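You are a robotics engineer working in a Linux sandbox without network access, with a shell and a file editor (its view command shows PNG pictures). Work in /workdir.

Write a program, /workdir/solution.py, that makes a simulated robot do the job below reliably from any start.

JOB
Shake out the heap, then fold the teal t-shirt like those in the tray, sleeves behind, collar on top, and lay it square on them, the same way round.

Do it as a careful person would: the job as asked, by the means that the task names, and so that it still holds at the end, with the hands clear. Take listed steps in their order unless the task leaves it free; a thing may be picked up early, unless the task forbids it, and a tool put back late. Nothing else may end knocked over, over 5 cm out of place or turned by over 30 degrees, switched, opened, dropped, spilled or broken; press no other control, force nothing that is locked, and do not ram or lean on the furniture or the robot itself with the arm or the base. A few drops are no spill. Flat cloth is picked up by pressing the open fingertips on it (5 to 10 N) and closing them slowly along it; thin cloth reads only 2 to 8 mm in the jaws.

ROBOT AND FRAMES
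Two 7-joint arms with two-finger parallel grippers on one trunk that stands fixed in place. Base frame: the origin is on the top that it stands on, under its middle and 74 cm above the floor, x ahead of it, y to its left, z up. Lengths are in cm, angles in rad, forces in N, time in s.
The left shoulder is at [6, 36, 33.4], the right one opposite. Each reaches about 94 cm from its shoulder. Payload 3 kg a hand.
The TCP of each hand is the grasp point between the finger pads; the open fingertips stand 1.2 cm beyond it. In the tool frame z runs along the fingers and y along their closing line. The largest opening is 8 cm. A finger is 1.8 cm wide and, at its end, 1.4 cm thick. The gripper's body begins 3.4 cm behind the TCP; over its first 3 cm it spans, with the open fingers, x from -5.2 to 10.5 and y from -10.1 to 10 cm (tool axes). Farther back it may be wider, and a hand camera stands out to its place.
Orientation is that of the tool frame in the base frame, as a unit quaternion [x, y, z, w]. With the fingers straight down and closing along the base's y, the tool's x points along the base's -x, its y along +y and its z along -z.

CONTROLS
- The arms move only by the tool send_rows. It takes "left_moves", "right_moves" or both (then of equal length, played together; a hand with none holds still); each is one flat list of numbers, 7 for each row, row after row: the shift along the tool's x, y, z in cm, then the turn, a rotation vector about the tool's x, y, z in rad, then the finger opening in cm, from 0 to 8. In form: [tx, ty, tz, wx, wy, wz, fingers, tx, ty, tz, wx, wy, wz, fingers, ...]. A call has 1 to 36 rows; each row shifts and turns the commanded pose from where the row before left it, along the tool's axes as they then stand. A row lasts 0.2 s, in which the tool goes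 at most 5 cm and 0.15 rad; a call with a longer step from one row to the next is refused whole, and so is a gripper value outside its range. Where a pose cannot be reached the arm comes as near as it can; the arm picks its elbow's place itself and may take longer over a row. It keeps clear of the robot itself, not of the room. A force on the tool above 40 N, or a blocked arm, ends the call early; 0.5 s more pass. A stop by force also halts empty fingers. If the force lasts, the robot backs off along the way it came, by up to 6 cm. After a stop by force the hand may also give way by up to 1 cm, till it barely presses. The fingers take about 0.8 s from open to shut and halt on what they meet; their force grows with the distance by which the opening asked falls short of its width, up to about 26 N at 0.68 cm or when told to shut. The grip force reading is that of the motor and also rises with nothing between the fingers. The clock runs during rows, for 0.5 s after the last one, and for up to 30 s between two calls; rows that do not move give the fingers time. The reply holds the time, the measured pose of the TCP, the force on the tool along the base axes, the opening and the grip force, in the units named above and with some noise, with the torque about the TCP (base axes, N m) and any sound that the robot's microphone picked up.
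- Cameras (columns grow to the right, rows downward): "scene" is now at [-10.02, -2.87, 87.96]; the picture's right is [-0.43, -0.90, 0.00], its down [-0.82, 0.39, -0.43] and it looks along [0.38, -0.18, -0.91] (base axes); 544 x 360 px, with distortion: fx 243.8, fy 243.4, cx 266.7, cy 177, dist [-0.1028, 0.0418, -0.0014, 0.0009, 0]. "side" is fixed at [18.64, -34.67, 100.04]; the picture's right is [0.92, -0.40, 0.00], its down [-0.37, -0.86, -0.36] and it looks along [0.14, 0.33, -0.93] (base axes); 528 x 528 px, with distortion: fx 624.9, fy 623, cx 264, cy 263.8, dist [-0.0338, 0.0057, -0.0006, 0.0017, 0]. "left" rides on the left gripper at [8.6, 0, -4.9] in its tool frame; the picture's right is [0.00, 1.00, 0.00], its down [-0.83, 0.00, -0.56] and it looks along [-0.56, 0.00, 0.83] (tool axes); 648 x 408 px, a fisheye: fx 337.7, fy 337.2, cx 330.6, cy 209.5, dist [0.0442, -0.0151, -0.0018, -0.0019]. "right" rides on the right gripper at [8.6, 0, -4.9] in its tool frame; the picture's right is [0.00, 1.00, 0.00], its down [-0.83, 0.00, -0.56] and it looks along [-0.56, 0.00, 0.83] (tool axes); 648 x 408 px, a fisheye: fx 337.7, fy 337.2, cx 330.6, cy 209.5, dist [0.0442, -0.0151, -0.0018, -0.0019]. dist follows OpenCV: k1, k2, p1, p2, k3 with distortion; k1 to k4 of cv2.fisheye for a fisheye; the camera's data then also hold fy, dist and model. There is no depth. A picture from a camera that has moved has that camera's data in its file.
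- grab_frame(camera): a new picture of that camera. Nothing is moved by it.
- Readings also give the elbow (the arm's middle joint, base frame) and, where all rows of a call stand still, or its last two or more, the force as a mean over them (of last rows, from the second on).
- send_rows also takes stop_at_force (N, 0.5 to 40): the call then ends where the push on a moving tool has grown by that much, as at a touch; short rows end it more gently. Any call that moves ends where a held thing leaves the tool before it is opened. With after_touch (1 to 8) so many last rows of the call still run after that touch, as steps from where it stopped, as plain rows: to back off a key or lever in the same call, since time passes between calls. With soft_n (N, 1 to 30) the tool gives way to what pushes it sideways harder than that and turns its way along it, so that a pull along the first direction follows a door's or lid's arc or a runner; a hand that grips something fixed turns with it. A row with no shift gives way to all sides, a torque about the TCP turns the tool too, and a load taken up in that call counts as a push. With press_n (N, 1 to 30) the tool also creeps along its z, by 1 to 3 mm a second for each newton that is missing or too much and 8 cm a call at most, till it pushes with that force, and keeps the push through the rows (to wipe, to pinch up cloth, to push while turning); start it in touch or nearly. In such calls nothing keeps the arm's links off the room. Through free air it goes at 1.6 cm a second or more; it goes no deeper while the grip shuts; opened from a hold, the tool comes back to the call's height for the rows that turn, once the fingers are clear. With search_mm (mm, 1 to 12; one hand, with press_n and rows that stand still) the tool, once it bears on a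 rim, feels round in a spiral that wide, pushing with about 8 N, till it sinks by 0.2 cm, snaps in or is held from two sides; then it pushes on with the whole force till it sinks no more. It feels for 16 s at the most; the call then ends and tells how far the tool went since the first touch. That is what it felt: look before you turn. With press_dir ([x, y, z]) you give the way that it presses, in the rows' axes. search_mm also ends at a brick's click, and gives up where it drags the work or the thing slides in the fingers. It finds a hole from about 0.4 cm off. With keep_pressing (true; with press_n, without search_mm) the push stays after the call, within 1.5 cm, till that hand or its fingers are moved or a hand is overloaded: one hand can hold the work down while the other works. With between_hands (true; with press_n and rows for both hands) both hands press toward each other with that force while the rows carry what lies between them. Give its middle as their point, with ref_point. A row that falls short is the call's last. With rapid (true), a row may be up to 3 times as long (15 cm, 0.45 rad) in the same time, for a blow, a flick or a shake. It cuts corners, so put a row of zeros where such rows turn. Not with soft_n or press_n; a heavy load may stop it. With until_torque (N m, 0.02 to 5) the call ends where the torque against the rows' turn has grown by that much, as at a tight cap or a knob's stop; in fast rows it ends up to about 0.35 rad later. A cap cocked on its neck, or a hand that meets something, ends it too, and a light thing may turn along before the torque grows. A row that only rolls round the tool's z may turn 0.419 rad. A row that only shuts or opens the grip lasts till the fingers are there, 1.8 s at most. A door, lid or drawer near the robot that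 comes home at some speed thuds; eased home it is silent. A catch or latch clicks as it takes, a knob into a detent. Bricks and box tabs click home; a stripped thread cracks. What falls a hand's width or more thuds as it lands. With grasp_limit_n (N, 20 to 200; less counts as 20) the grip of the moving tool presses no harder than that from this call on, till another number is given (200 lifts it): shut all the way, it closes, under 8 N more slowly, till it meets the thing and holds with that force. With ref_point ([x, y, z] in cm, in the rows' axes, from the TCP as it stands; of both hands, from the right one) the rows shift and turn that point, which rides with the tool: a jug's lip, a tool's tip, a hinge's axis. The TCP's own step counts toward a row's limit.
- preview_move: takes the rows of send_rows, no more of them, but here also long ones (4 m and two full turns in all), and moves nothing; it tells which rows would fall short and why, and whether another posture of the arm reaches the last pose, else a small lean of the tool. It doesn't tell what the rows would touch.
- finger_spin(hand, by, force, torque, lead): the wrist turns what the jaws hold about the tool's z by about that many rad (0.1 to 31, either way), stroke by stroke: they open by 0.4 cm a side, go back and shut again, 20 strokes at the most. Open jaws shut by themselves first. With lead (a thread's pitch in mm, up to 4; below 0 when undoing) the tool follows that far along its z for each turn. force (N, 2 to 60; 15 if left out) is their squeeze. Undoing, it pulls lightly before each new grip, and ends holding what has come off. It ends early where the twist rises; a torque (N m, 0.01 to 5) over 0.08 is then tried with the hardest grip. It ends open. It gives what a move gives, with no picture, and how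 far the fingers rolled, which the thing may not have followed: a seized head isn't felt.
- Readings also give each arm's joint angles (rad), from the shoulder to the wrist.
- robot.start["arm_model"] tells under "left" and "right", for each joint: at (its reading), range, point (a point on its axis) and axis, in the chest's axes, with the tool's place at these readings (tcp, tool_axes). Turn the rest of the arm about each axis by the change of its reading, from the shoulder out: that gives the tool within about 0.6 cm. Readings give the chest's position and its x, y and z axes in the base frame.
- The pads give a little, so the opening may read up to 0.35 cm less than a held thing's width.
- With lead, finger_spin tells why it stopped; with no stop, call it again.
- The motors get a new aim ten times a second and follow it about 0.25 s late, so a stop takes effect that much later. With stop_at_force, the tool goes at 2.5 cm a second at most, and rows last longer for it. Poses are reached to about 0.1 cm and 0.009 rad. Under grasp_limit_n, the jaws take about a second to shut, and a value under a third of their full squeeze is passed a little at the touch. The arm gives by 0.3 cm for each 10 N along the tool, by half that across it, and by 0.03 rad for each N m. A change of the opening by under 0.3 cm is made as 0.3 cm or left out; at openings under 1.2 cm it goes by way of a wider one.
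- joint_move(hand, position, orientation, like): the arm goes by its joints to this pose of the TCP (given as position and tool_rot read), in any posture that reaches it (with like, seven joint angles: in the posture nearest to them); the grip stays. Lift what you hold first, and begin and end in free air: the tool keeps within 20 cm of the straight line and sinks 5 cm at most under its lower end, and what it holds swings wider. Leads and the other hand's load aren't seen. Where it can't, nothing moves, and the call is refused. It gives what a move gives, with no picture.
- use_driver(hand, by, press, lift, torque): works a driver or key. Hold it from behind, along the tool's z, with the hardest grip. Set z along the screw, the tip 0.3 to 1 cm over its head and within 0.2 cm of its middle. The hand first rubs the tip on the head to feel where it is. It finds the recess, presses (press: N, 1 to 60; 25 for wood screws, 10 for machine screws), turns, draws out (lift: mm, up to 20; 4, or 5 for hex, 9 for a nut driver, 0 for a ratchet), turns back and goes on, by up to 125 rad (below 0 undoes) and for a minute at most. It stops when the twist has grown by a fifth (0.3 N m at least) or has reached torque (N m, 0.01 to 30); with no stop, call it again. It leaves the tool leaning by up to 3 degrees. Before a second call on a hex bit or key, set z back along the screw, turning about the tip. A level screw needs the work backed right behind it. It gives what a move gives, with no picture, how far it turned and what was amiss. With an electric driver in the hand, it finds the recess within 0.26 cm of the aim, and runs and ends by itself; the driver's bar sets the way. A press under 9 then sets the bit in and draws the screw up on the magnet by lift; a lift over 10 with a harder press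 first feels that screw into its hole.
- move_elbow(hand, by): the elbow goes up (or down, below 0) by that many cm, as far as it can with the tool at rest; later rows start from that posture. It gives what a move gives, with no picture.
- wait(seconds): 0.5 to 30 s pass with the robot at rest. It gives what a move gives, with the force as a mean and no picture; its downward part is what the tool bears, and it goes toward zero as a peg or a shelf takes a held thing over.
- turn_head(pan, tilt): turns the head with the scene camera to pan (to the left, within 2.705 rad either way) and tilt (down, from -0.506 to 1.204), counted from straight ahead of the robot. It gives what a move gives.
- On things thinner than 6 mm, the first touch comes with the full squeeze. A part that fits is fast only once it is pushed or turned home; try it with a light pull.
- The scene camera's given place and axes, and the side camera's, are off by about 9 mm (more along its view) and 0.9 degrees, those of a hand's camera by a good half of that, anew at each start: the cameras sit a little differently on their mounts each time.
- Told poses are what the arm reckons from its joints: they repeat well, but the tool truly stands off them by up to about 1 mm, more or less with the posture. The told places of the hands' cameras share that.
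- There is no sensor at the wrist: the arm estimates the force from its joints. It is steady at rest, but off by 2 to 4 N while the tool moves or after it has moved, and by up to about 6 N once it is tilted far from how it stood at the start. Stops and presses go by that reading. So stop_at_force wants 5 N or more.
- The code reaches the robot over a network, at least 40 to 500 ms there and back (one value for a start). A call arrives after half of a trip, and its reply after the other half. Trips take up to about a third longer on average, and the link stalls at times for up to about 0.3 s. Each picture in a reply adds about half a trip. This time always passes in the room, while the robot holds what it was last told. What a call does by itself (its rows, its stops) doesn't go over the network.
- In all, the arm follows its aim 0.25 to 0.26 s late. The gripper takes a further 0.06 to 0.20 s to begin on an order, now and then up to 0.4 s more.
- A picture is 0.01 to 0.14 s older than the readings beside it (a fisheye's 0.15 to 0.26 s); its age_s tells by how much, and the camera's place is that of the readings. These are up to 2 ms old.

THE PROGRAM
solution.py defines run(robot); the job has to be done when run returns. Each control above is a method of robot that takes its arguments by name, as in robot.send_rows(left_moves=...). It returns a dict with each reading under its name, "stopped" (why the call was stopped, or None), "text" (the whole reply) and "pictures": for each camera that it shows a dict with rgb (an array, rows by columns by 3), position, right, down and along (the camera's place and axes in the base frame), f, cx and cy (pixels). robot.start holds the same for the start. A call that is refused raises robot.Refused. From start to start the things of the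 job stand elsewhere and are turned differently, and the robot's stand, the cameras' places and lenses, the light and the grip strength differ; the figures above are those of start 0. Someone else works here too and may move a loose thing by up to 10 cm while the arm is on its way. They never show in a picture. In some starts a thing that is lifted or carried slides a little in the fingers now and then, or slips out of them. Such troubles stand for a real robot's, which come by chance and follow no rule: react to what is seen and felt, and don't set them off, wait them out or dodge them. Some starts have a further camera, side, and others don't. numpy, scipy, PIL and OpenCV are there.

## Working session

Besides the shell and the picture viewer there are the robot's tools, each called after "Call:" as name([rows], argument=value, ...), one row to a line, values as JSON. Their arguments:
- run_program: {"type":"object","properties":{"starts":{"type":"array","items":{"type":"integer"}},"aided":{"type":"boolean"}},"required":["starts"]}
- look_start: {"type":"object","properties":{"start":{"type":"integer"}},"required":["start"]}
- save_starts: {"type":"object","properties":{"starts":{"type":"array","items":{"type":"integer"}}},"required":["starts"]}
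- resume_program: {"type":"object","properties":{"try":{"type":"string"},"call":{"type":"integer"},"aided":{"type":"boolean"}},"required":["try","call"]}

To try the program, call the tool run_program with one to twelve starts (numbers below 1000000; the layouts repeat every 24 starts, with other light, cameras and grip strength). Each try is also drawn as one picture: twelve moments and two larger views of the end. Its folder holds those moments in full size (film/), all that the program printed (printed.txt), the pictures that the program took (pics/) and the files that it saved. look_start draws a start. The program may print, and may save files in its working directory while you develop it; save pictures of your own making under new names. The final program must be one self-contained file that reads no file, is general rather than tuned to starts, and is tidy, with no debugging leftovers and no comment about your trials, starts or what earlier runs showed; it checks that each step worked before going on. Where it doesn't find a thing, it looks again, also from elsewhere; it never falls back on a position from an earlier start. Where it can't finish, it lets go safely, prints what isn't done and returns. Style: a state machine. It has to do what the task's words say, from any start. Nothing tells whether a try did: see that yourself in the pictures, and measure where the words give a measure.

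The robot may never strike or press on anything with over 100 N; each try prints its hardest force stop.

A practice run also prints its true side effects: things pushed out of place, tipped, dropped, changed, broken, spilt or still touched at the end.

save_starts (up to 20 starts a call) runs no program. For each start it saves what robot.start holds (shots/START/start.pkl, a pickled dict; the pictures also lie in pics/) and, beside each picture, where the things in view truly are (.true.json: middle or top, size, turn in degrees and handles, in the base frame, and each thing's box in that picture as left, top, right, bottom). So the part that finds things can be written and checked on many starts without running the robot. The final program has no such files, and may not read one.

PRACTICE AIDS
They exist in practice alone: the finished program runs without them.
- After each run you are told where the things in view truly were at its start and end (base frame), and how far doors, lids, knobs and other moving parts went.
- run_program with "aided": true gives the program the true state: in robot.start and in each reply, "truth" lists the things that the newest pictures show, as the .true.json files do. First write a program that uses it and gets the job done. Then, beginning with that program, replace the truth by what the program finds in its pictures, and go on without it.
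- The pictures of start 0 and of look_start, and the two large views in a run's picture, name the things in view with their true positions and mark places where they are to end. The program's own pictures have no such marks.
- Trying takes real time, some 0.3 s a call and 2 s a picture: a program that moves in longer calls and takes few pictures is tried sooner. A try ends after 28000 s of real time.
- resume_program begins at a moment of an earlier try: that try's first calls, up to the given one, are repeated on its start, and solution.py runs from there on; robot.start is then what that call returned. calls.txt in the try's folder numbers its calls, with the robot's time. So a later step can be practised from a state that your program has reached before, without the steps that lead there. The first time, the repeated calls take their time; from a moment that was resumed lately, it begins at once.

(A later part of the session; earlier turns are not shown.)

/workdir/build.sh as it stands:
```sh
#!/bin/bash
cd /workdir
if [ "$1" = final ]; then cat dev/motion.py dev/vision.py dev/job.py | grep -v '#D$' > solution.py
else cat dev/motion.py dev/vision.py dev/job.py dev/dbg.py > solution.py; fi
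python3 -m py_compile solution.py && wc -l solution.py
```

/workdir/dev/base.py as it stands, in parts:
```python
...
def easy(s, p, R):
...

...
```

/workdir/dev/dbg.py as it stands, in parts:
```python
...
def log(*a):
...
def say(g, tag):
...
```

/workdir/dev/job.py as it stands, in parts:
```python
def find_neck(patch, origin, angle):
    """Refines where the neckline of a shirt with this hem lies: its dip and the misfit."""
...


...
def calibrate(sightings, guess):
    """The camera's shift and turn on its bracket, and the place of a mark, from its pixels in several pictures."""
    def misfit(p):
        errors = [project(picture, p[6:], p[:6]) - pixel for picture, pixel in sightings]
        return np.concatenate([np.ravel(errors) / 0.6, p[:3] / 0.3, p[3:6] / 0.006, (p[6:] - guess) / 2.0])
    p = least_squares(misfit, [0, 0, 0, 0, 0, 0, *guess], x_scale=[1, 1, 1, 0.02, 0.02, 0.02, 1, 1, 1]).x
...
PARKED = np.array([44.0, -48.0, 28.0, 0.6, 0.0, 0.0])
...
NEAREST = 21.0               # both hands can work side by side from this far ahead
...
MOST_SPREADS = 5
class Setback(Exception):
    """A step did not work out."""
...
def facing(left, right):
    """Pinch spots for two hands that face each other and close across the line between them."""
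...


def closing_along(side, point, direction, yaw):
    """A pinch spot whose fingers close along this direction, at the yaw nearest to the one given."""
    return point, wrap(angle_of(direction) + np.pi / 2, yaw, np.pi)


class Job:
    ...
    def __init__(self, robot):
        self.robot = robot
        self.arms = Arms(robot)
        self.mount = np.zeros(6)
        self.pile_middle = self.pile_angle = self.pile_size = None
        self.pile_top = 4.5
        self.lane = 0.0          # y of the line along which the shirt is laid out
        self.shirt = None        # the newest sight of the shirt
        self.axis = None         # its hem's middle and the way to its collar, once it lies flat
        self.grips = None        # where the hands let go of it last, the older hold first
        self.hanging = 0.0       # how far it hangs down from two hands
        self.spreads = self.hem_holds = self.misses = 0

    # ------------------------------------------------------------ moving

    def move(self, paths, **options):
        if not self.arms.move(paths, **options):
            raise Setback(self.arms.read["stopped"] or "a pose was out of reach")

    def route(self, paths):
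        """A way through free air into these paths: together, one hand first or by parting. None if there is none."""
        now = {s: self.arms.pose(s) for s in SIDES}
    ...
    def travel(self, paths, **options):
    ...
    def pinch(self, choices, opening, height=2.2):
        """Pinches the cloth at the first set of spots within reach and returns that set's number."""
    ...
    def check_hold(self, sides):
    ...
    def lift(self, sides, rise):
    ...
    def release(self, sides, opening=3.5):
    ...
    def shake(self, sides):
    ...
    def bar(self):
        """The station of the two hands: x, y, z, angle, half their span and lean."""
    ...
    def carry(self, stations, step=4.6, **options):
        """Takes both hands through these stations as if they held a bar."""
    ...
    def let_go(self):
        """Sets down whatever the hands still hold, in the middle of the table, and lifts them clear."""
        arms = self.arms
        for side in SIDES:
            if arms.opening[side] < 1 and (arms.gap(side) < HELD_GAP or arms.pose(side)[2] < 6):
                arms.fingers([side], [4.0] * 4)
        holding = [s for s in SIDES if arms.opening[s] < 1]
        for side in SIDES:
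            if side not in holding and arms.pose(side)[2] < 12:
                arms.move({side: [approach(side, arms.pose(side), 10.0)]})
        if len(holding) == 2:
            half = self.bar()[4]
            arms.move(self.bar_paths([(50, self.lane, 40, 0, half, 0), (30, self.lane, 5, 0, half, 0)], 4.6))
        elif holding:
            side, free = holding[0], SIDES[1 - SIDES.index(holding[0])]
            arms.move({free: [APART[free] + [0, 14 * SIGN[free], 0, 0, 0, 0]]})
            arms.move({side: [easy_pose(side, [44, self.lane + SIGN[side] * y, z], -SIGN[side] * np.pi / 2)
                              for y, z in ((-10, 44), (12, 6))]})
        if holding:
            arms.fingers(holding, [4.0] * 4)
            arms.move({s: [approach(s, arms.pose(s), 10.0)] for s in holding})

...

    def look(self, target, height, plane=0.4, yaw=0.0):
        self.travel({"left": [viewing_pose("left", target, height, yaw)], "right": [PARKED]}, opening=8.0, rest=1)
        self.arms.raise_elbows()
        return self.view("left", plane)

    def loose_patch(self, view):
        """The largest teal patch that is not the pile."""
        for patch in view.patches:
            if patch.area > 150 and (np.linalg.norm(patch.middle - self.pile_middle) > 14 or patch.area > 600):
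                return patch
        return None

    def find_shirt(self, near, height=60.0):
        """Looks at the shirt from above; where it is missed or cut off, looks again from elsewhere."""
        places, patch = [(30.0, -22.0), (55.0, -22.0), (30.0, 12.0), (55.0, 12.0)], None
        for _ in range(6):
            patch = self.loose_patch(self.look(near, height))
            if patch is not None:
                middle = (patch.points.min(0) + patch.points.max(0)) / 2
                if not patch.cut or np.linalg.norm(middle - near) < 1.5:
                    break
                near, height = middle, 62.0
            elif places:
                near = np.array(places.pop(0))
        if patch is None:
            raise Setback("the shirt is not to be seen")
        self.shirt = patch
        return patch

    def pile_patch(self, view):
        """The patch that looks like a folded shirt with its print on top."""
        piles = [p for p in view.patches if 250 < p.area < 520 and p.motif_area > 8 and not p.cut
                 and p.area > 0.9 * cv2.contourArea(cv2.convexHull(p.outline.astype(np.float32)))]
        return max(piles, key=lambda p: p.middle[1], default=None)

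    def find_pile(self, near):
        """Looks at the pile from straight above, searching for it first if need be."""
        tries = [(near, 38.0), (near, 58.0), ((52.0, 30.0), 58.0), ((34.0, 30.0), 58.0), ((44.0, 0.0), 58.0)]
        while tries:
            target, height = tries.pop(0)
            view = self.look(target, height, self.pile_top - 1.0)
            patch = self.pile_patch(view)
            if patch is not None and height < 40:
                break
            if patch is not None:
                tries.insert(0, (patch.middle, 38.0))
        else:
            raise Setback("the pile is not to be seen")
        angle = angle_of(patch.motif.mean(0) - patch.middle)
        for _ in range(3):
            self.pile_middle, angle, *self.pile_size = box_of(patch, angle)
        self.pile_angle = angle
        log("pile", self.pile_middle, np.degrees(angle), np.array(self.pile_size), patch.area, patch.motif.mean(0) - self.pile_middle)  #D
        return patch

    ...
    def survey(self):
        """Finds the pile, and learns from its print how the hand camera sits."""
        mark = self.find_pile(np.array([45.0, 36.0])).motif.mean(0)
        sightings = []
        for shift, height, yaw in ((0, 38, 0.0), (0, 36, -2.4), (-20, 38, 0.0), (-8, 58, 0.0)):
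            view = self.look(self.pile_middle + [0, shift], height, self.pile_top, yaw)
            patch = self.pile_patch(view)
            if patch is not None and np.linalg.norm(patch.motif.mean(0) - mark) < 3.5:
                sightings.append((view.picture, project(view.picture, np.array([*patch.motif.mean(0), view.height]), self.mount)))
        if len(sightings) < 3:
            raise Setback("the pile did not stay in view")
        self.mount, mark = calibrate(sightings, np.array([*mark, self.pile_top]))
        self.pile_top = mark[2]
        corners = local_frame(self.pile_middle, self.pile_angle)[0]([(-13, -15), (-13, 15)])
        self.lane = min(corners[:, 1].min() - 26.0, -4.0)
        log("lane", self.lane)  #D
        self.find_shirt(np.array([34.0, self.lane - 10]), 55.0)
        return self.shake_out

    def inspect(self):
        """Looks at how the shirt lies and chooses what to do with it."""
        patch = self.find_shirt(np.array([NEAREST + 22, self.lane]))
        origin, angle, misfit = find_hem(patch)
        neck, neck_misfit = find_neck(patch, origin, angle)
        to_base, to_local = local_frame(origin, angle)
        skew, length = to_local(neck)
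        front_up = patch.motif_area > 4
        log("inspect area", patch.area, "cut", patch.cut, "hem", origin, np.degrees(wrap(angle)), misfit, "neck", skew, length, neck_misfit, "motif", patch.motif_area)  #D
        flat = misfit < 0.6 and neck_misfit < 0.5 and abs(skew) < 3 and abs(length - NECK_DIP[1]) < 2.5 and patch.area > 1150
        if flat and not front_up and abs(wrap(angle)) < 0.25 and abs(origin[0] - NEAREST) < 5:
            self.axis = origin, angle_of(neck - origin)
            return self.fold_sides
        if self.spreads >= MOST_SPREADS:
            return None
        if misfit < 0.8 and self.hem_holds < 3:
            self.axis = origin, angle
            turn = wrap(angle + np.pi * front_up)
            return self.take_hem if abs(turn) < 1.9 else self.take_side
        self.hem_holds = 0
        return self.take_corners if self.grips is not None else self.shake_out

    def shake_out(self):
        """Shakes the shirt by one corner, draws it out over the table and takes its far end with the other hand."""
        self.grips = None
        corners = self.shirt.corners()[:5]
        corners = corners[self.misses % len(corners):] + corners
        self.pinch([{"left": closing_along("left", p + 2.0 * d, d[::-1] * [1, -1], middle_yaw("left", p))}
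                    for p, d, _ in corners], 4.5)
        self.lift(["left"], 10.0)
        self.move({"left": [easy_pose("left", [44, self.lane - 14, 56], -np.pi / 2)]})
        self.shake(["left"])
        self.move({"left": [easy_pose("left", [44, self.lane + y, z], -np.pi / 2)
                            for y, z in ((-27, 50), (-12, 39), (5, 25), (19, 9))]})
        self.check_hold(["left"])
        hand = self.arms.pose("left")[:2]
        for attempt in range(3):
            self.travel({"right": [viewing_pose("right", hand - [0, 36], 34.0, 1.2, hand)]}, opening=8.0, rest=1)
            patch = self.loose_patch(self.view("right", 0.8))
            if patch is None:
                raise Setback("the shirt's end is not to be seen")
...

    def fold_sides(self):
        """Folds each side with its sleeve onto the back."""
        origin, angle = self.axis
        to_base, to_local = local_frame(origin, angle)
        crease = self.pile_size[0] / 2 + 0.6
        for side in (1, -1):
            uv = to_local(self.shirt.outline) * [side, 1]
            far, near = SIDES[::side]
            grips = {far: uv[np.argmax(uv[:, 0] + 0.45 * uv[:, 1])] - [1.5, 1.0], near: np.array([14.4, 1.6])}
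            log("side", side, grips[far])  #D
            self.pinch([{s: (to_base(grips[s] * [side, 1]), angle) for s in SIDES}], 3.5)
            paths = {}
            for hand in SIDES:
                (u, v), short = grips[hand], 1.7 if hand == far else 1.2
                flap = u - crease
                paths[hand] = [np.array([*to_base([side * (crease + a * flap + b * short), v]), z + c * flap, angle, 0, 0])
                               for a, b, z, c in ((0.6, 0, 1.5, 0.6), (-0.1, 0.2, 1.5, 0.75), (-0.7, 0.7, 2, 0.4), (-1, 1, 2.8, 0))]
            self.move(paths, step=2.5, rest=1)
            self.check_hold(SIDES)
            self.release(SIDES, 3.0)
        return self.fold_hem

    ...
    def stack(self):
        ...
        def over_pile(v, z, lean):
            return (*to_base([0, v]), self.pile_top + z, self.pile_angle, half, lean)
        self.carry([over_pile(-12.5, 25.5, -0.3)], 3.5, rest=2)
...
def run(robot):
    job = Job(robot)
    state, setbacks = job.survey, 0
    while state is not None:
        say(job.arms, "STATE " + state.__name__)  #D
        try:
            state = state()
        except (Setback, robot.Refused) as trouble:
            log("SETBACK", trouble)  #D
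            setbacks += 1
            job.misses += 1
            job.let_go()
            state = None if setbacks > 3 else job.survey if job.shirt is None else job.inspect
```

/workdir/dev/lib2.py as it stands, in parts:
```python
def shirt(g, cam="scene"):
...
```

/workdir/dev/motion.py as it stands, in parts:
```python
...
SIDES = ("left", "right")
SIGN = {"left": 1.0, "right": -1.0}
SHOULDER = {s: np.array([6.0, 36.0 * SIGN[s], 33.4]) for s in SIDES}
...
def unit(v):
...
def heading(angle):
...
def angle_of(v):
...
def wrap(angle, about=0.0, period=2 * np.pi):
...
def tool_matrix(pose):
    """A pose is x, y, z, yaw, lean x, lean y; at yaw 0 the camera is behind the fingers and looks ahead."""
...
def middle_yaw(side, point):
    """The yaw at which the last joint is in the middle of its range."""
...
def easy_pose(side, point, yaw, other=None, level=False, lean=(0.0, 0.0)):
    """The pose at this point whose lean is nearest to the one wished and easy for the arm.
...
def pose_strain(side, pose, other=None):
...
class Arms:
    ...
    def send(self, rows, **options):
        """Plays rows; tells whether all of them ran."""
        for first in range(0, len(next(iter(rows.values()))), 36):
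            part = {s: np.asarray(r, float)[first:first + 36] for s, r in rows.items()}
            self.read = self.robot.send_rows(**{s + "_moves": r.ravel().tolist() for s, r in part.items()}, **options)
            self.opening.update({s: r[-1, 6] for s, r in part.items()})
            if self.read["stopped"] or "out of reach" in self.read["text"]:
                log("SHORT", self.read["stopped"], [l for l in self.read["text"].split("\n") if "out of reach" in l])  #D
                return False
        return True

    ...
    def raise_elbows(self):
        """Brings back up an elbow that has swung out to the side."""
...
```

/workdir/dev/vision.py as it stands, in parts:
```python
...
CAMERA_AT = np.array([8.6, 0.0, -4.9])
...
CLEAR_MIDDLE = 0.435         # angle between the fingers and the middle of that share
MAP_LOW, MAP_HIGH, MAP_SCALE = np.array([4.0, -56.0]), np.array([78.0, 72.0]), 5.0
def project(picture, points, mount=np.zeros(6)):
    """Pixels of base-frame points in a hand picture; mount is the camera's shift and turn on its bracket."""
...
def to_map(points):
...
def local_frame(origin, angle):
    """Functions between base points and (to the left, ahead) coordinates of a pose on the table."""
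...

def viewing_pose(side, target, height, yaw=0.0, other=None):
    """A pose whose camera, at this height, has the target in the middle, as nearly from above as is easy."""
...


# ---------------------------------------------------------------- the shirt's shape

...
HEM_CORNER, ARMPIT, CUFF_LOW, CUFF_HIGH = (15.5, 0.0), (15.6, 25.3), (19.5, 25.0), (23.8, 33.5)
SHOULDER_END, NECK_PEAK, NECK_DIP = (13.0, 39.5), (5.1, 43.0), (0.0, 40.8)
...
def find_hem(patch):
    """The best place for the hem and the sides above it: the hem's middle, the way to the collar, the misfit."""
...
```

View /workdir/runs/021_start6/film.png

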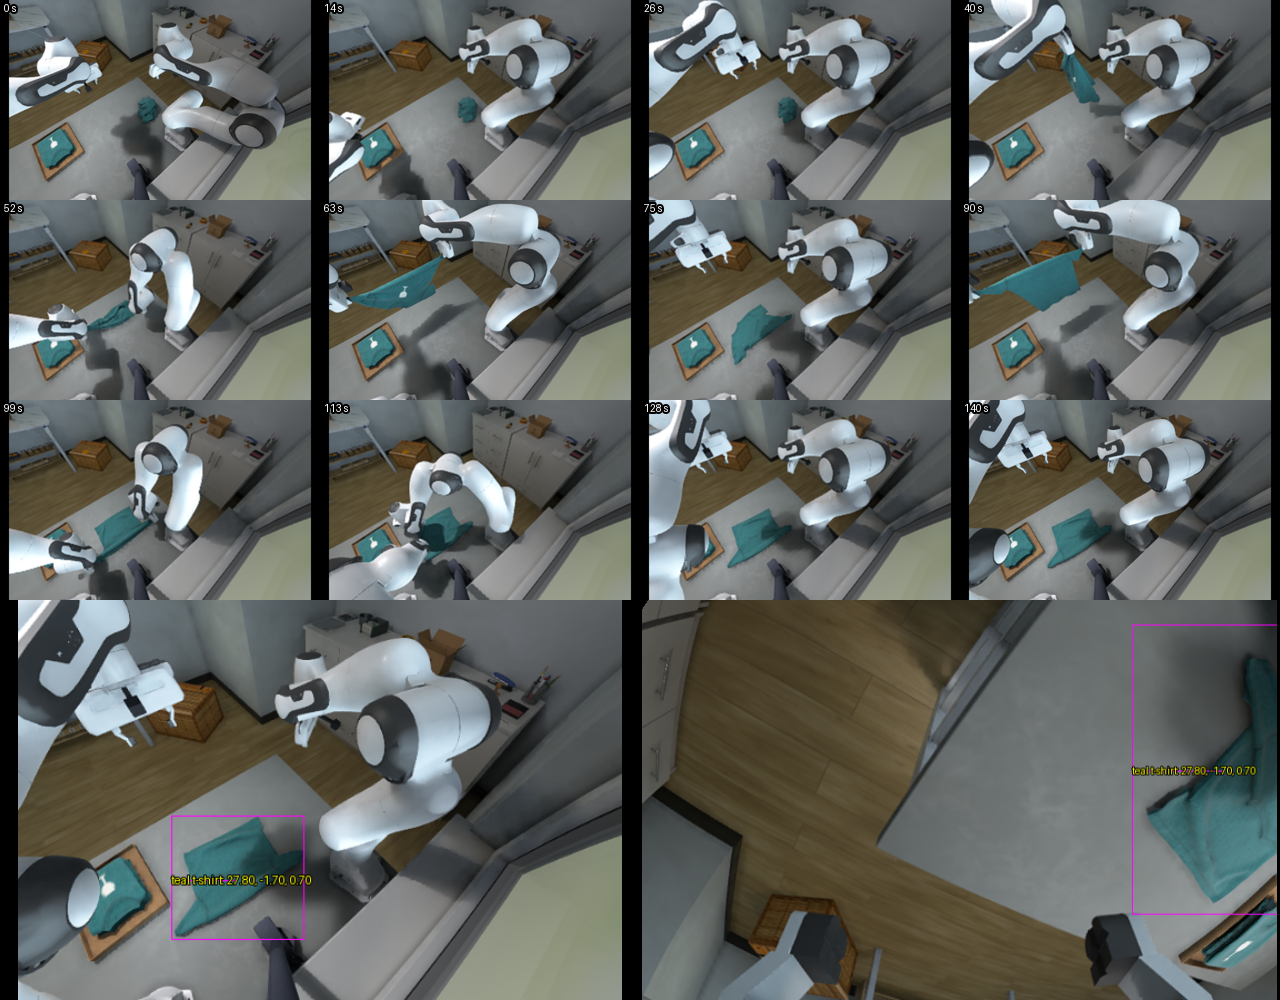

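```bash
cd /workdir && python3 - <<'E'
s=open('dev/vision.py').read()
a=s.index('def viewing_pose'); b=s.index('# ---------------------------------------------------------------- the shirt')
s=s[:a].rstrip('\n')+'''

    def table_end(self, lane):
        """How far ahead the table reaches along this line, as far as the view shows."""
        row, first = to_map([45.0, lane - 20]).astype(int)
        beyond = (self.brown | self.unseen)[row:, first:first + int(40 * MAP_SCALE)].mean(1) > 0.3
        return 45.0 + np.argmax(np.append(beyond, True)) / MAP_SCALE


def viewing_pose(side, target, height, yaw=0.0, slant=0.0, other=None):
    """A pose whose camera, at this height, has the target in the middle, seen at this slant or as near it as is easy."""
    poses = []
    for angle in slant + np.arange(0, 0.7, 0.04):
        pose = np.array([0, 0, 0, yaw, *(heading(yaw) * (angle - CLEAR_MIDDLE))])
        camera = [*(np.asarray(target[:2]) - heading(yaw) * height * np.tan(min(angle, 1.0))), height]
        pose[:3] = camera - tool_matrix(pose) @ CAMERA_AT
        poses.append(pose)
    return min(poses, key=lambda p: round(pose_strain(side, p, other), 1))


'''+s[b:]
open('dev/vision.py','w').write(s)

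m=open('dev/motion.py').read()
m=m.replace('''if "out of reach" in l])  #D''','''if "out of reach" in l], [(np.round(self.pose(s), 2).tolist(), self.read[s + "_elbow"], self.read[s + "_joint angles"]) for s in SIDES] if "outside" in str(self.read["stopped"]) or "robot" in str(self.read["stopped"]) else "")  #D''')
open('dev/motion.py','w').write(m)

s=open('dev/job.py').read()
def rep(a,b,cnt=1):
    global s
    assert s.count(a)>=1,a
    s=s.replace(a,b)
def between(a,b,new):
    global s
    i=s.index(a); j=s.index(b,i); s=s[:i]+new+s[j:]
rep("p[:3] / 0.3, p[3:6] / 0.006","p[:3] / [0.3, 0.3, 0.7], p[3:6] / 0.006")
rep('''def closing_along(side, point, direction, yaw):
    """A pinch spot whose fingers close along this direction, at the yaw nearest to the one given."""
    return point, wrap(angle_of(direction) + np.pi / 2, yaw, np.pi)
''','''def pairings(a, b):
    """The ways to share two points between the hands without crossing the arms, the roomiest first."""
    options = [facing(left, right) for left, right in ((a, b), (b, a)) if left[1] - right[1] > -8]
    return sorted(options, key=lambda spots: -min(np.linalg.norm(spots[s][0] - SHOULDER[s][:2]) for s in SIDES))
''')
between("        self.pile_top = 4.5","    # ------------------------------------------------------------ moving",'''        self.pile_top = 4.0
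        self.lane = 0.0          # y of the line along which the shirt is laid out
        self.near = NEAREST      # x at which its hem is to lie
        self.shirt = None        # the newest sight of the shirt
        self.axis = None         # its hem's middle and the way to its collar
        self.handle = None       # a corner to hang it from, and the way inward from there
        self.grips = None        # where the hands let go of it last, the older hold first
        self.hold = None         # how two hands hold it: the older hand, half their span, how far it hangs
        self.spreads = self.since_hang = self.misses = 0

''')
rep('''    def look(self, target, height, plane=0.4, yaw=0.0):
        self.travel({"left": [viewing_pose("left", target, height, yaw)], "right": [PARKED]}, opening=8.0, rest=1)''','''    def look(self, target, height, plane=0.4, yaw=0.0, slant=0.0):
        self.travel({"left": [viewing_pose("left", target, height, yaw, slant)], "right": [PARKED]}, opening=8.0, rest=1)''')
rep('''    def loose_patch(self, view):''','''    def loose_patch(self, view, least=150):''')
rep("patch.area > 150 and","patch.area > least and")
rep('''            patch = self.loose_patch(self.look(near, height))
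''','''            self.sight = self.look(near, height)
            patch = self.loose_patch(self.sight)
''')
rep("self.shirt = None        # the newest sight of the shirt","self.sight = self.shirt = None      # the newest view with the shirt in it, and its patch there")
rep("view = self.look(target, height, self.pile_top - 1.0)","view = self.look(target, height, self.pile_top - 0.7)")
between("        sightings = []","        self.find_shirt(np.array([34.0",'''        sightings = []
        for shift, height, yaw, slant in ((0, 24, -1.5, 0.8), (0, 24, 1.5, 0.8), (0, 38, 0, 0), (-20, 30, 0, 0), (-8, 58, 0, 0)):
            view = self.look(self.pile_middle + [0, shift], height, self.pile_top, yaw, slant)
            patch = self.pile_patch(view)
            if patch is not None and np.linalg.norm(patch.motif.mean(0) - mark) < 4.5:
                spot = np.array([*patch.motif.mean(0), view.height])
                sightings.append((view.picture, project(view.picture, spot, self.mount)))
        if len(sightings) < 3:
            raise Setback("the pile did not stay in view")
        self.mount, mark = calibrate(sightings, np.array([*mark, self.pile_top]))
        self.pile_top = mark[2]
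        corners = local_frame(self.pile_middle, self.pile_angle)[0]([(-9.5, -11.5), (-9.5, 11.5)])
        self.lane = min(corners[:, 1].min() - 31.0, -4.0)
        log("lane", self.lane)  #D
''')
rep("for p in view.patches if 250 < p.area < 520 and p.motif_area > 8 and not p.cut","for p in view.patches if 250 < p.area < 560 and p.motif_area > 8 and not p.cut")
between("    def inspect(self):","    def fold_sides(self):",'''    def inspect(self):
        """Looks at how the shirt lies and chooses what to do with it."""
        patch = self.find_shirt(np.array([self.near + 22, self.lane]))
        self.near = np.clip(self.sight.table_end(self.lane) - 43.0, NEAREST, NEAREST + 5)
        origin, angle, misfit = find_hem(patch)
        neck, neck_misfit = find_neck(patch, origin, angle)
        to_base, to_local = local_frame(origin, angle)
        skew, length = to_local(neck)
        log("inspect area", patch.area, "cut", patch.cut, "hem", origin, np.degrees(wrap(angle)), misfit, "neck", skew, length, neck_misfit, "motif", patch.motif_area, "near", self.near)  #D
        front_up, hem_near = patch.motif_area > 4, abs(wrap(angle)) < 1.0
        flat = misfit < 0.6 and neck_misfit < 0.65 and abs(skew) < 3 and abs(length - NECK_DIP[1]) < 2.0 and patch.area > 1200
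        if flat and not front_up and abs(wrap(angle)) < 0.25 and abs(origin[0] - self.near) < 5:
            self.axis = origin, angle_of(neck - origin)
            return self.fold_sides
        if self.spreads >= MOST_SPREADS:
            return None
        self.axis = origin, angle
        if self.since_hang > 5 or (misfit > 0.75 and self.grips is None):
            return self.shake_out
        if misfit > 0.75:
            return self.take_corners
        if hem_near and front_up:
            sleeve = patch.outline[np.argmax(to_local(patch.outline) @ [-1, 0.45])]
            self.handle = sleeve, unit(patch.middle - sleeve)
            return self.shake_out
        return self.take_shoulders if hem_near and self.grips is not None else self.take_hem

    def shake_out(self):
        """Shakes the shirt by one corner and draws it out over the table."""
        corners = [c[:2] for c in self.shirt.corners()[:5]]
        corners = corners[self.misses % len(corners):] + corners
        corners = [self.handle] + corners if self.handle else corners
        self.handle, self.grips, self.since_hang = None, None, 0
        self.pinch([{"left": (p + 2.0 * d, wrap(angle_of(d), middle_yaw("left", p), np.pi))} for p, d in corners], 4.5)
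        self.lift(["left"], 10.0)
        self.move({"left": [easy_pose("left", [44, -18, 56], -np.pi / 2)]})
        self.arms.raise_elbows()
        self.shake(["left"])
        self.move({"left": [easy_pose("left", [44, y, z], -np.pi / 2) for y, z in ((-27, 49), (-14, 39), (2, 25), (16, 10))]})
        self.check_hold(["left"])
        return self.take_end

    def take_end(self):
        """Takes the end that hung lowest with the other hand; if the shirt hung doubled, hangs it anew from there."""
        hand = self.arms.pose("left")[:2]
        for attempt, distance in enumerate((34, 28, 34, 22)):
            self.travel({"right": [viewing_pose("right", hand - [0, distance], 36.0, 1.2, other=hand)]}, opening=8.0, rest=1)
            patch = self.loose_patch(self.view("right", 0.8), 40)
            if patch is None:
                continue
            end = patch.outline[np.argmax(np.linalg.norm(patch.outline - hand, axis=1))]
            inward = unit(patch.points[np.linalg.norm(patch.points - end, axis=1) < 4].mean(0) - end)
            log("tail", end, inward)  #D
            if np.linalg.norm(end - hand) < 33:
                self.spreads += 1
                self.release(["left"])
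                self.travel({"right": [PARKED]})
                self.shirt, self.handle = patch, (end, inward)
                return self.shake_out if self.spreads < MOST_SPREADS else None
            point = end + (1.8 + 0.5 * attempt) * inward
            try:
                self.pinch([{"right": (point, wrap(angle_of(hand - point), np.pi / 2))}], 4.5)
            except Setback:
                self.release(["right"])
                continue
            self.check_hold(SIDES)
            self.hold = "left", np.linalg.norm(point - hand) / 2 + 1.5, 33.0
            return self.spread
        raise Setback("the shirt's end could not be taken")

    def take_corners(self):
        """Takes the corner that was held longest and the one that hung lowest."""
        anchor, other = self.grips
        self.grips = None
        across = heading(angle_of(anchor - other) + np.pi / 2)
        corners = [(p + 1.7 * d, sharp) for p, d, sharp in self.shirt.corners()]
        first = min(corners, key=lambda c: np.linalg.norm(c[0] - anchor) - 3 * c[1])[0]
        corners.sort(key=lambda c: -abs((c[0] - anchor) @ across) - 4 * c[1])
        choices = [spots for p, _ in corners if np.linalg.norm(p - first) > 22 for spots in pairings(first, p)][:4]
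        spots = choices[self.pinch(choices, 4.5)]
        half = self.bar()[4]
        self.hold = "right" if spots["left"][0] is first else "left", half + 1.0, 33.0 if half > 18 else 40.0
        return self.spread

    def take_shoulders(self):
        """Takes the shoulders, to shake out a hem that has rolled or to free the collar."""
        to_base, to_local = local_frame(*self.axis)
        uv = to_local(self.shirt.outline)
        self.grips = None
        points = [uv[np.argmax(uv[:, 1] - 5 * np.abs(uv[:, 0] - u))] - [0, 1.2] for u in (13, -13)]
        self.pinch(pairings(*to_base(points)), 4.0)
        self.hold = "left", self.bar()[4] + 0.3, 41.0
        return self.spread

    def take_hem(self):
        """Takes the two corners of the hem."""
        to_base = local_frame(*self.axis)[0]
        self.grips = None
        points = []
        for side in (1, -1):
            inward = unit(to_base([-side, 1]) - to_base([0, 0]))
            outside = to_base([side * HEM_CORNER[0], 0]) - 2 * inward
            corner = self.shirt.outline[np.argmin(np.linalg.norm(self.shirt.outline - outside, axis=1))]
            points.append(corner + (1.3 + 0.5 * min(self.misses, 2)) * inward)
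        self.pinch(pairings(*points), 4.0)
        self.hold = "left", min(HEM_CORNER[0] - 1.2, self.bar()[4] + 1.5), 44.0
        return self.spread

    def spread(self):
        """Lifts the shirt by two corners, shakes it and lays it out toward the robot."""
        self.spreads, self.since_hang = self.spreads + 1, self.since_hang + 1
        older, half, drop = self.hold
        x, y, z, angle, now, _ = self.bar()
        lane = self.lane - max(half - 19, 0)
        far = self.near + 46 - 0.3 * (44 - drop)
        near = far - drop - 2
        self.carry([(np.clip(x, 32, 52), y, z + 9, angle, now, 0), (52, lane, drop + 10, 0, half, 0)], rest=1)
        self.check_hold(SIDES)
        self.arms.raise_elbows()
        self.shake(SIDES)
        say(self.arms, "up")  #D
        self.carry([(far, lane, drop + 4, 0, half, 0)], rest=1)
        slope = [(0.74, 0.8), (0.52, 0.6), (0.35, 0.43), (0.15, 0.22)]
        self.carry([(near + a * (far - near), lane, b * drop, 0, half, 0) for a, b in slope] + [(near, lane, 3.0, 0, half, 0)], rest=1)
        say(self.arms, "laid")  #D
        self.grips = [self.arms.pose(s)[:2] for s in sorted(SIDES, key=lambda s: s != older)]
        self.release(SIDES)
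        self.misses = 0
        return self.inspect

''')
rep('''            arms.move({side: [easy_pose(side, [44, self.lane + SIGN[side] * y, z], -SIGN[side] * np.pi / 2)
                              for y, z in ((-10, 44), (12, 6))]})''','''            arms.move({side: [easy_pose(side, [44, -6 + SIGN[side] * y, z], -SIGN[side] * np.pi / 2)
                              for y, z in ((-18, 46), (18, 6))]})''')
rep("[(50, self.lane, 40, 0, half, 0), (30, self.lane, 5, 0, half, 0)]","[(58, self.lane, 36, 0, half, 0), (32, self.lane, 5, 0, half, 0)]")
rep("return (*to_base([0, v]), self.pile_top + z, self.pile_angle, half, lean)","return (*to_base([0, v]), self.pile_top + 0.9 + z, self.pile_angle, half, lean)")
rep('''            job.let_go()
''','''            job.let_go()
            job.arms.raise_elbows()
''')
open('dev/job.py','w').write(s)
E
./build.sh; python3 tmp/mock.py | grep -v ^elbow | cut -c1-200 | tail -32
```

```text
832 solution.py
[STATE take_end] t=42.1 real=1 L [44.0, 16.0, 10.0, -1.57, 0.0, -0.0] gap=0.4 F=[0.0, 0.0, 0.0] R [44.0, -48.0, 28.0, 0.6, 0.0, 0.0] gap=8.0 F=[0.0, 0.0, 0.0]
tail [22.82, -20.91] [0.46, 0.89]
[pinched] t=49.6 real=1 L [44.0, 16.0, 10.0, -1.57, 0.0, -0.0] gap=0.4 F=[0.0, 0.0, 0.0] R [23.65, -19.31, 2.2, 1.05, -0.12, -0.22] gap=0.4 F=[0.0, 0.0, 0.0]
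[STATE spread] t=49.6 real=1 L [44.0, 16.0, 10.0, -1.57, 0.0, -0.0] gap=0.4 F=[0.0, 0.0, 0.0] R [23.65, -19.31, 2.2, 1.05, -0.12, -0.22] gap=0.4 F=[0.0, 0.0, 0.0]
[up] t=56.6 real=1 L [52.0, 14.73, 43.0, -1.57, 0.0, -0.0] gap=0.4 F=[0.0, 0.0, 0.0] R [52.0, -29.03, 43.0, 1.57, 0.0, -0.0] gap=0.4 F=[0.0, 0.0, 0.0]
[laid] t=62.0 real=1 L [28.7, 14.73, 3.0, -1.57, 0.0, 0.0] gap=0.4 F=[0.0, 0.0, 0.0] R [28.7, -29.03, 3.0, 1.57, -0.25, -0.15] gap=0.4 F=[0.0, 0.0, 0.0]
[STATE inspect] t=64.8 real=1 L [29.43, 14.04, 13.0, -1.57, 0.0, 0.0] gap=3.5 F=[0.0, 0.0, 0.0] R [30.61, -28.44, 13.0, 1.57, -0.25, -0.15] gap=3.5 F=[0.0, 0.0, 0.0]
inspect area 964.96 cut True hem [27.16, -7.7] 4.51 0.34 neck 14.68 8.4 1.26 motif 0.0 near 21.0
[STATE take_shoulders] t=68.7 real=1 L [46.65, -4.27, 52.17, -0.0, -0.39, 0.0] gap=8.0 F=[0.0, 0.0, 0.0] R [44.0, -48.0, 28.0, 0.6, -0.0, -0.0] gap=8.0 F=[0.0, 0.0, 0.0]
[pinched] t=75.7 real=1 L [53.54, 7.32, 2.2, -1.53, -0.0, -0.0] gap=0.4 F=[0.0, 0.0, 0.0] R [54.61, -18.6, 2.2, 1.61, -0.0, 0.0] gap=0.4 F=[0.0, 0.0, 0.0]
[STATE spread] t=75.7 real=1 L [53.54, 7.32, 2.2, -1.53, -0.0, -0.0] gap=0.4 F=[0.0, 0.0, 0.0] R [54.61, -18.6, 2.2, 1.61, -0.0, 0.0] gap=0.4 F=[0.0, 0.0, 0.0]
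[up] t=81.5 real=1 L [52.0, 9.0, 51.0, -1.57, -0.0, -0.0] gap=0.4 F=[0.0, 0.0, 0.0] R [52.0, -17.54, 51.0, 1.57, -0.0, 0.0] gap=0.4 F=[0.0, 0.0, 0.0]
[laid] t=87.1 real=1 L [23.1, 9.0, 3.0, -1.57, 0.0, -0.0] gap=0.4 F=[0.0, 0.0, 0.0] R [23.1, -17.54, 3.0, 1.57, -0.25, -0.05] gap=0.4 F=[0.0, 0.0, 0.0]
[STATE inspect] t=89.9 real=1 L [23.1, 9.0, 13.0, -1.57, 0.0, -0.0] gap=3.5 F=[0.0, 0.0, 0.0] R [24.46, -16.08, 13.0, 1.57, -0.25, -0.05] gap=3.5 F=[0.0, 0.0, 0.0]
inspect area 1385.04 cut False hem [22.26, -5.43] -1.6 0.16 neck -0.01 40.78 0.4 motif 0.0 near 21.0
[STATE fold_sides] t=93.8 real=1 L [46.65, -4.27, 52.17, 0.0, -0.39, 0.0] gap=8.0 F=[0.0, 0.0, 0.0] R [44.0, -48.0, 28.0, 0.6, -0.0, -0.0] gap=8.0 F=[0.0, 0.0, 0.0]
side 1 [22.15, 32.56]
[pinched] t=100.6 real=1 L [55.42, 15.79, 2.2, -0.03, 0.0, -0.0] gap=0.4 F=[0.0, 0.0, 0.0] R [24.26, 8.92, 2.2, -0.03, 0.0, -0.0] gap=0.4 F=[0.0, 0.0, 0.0]
side -1 [16.79, 33.2]
[pinched] t=113.3 real=1 L [23.45, -19.87, 2.2, -0.03, 0.0, -0.0] gap=0.4 F=[0.0, 0.0, 0.0] R [54.97, -23.15, 2.2, -0.03, 0.0, -0.0] gap=0.4 F=[0.0, 0.0, 0.0]
[STATE fold_hem] t=118.8 real=1 L [23.71, -10.68, 12.8, -0.03, 0.0, -0.0] gap=3.0 F=[0.0, 0.0, 0.0] R [55.35, -9.68, 12.8, -0.03, 0.0, -0.0] gap=3.0 F=[0.0, 0.0, 0.0]
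measure [21.6, -6.27] 0.0 width 19.61 length 43.45 out 0.22
[pinched] t=128.9 real=1 L [23.07, 1.54, 2.6, -1.57, 0.0, -0.15] gap=0.4 F=[0.0, 0.0, 0.0] R [23.12, -14.07, 2.6, 1.57, -0.0, 0.15] gap=0.4 F=[0.0, 0.0, 0.0]
[landed] t=133.6 real=1 L [60.95, 1.66, 4.2, -1.57, -0.3, -0.2] gap=0.4 F=[0.0, 0.0, 0.0] R [61.0, -13.95, 4.2, 1.57, -0.3, 0.2] gap=0.4 F=[0.0, 0.0, 0.0]
[STATE stack] t=136.4 real=1 L [60.95, 1.66, 14.2, -1.57, -0.3, -0.2] gap=3.5 F=[0.0, 0.0, 0.0] R [61.0, -13.95, 14.2, 1.57, -0.3, 0.2] gap=3.5 F=[0.0, 0.0, 0.0]
pile [42.71, 38.5] -12.54 [17.21, 21.26] 353.56 [2.94, -0.69]
measure [38.39, -6.62] 0.0 width 19.7 length 21.99 out 0.51
[pinched] t=150.4 real=1 L [40.37, 1.24, 3.0, -1.57, 0.0, -0.15] gap=0.4 F=[0.0, 0.0, 0.0] R [40.41, -14.46, 3.0, 1.57, -0.0, 0.15] gap=0.4 F=[0.0, 0.0, 0.0]
[stacked] t=161.9 real=1 L [52.42, 44.38, 8.08, -1.79, -0.05, -0.2] gap=0.4 F=[0.0, 0.0, 0.0] R [49.01, 29.05, 8.08, 1.35, 0.05, 0.2] gap=0.4 F=[0.0, 0.0, 0.0]
[STATE check] t=164.7 real=1 L [53.89, 44.06, 14.88, -1.79, -0.05, -0.2] gap=3.5 F=[0.0, 0.0, 0.0] R [50.48, 28.73, 14.88, 1.35, 0.05, 0.2] gap=3.5 F=[0.0, 0.0, 0.0]

1.301661491394043
```

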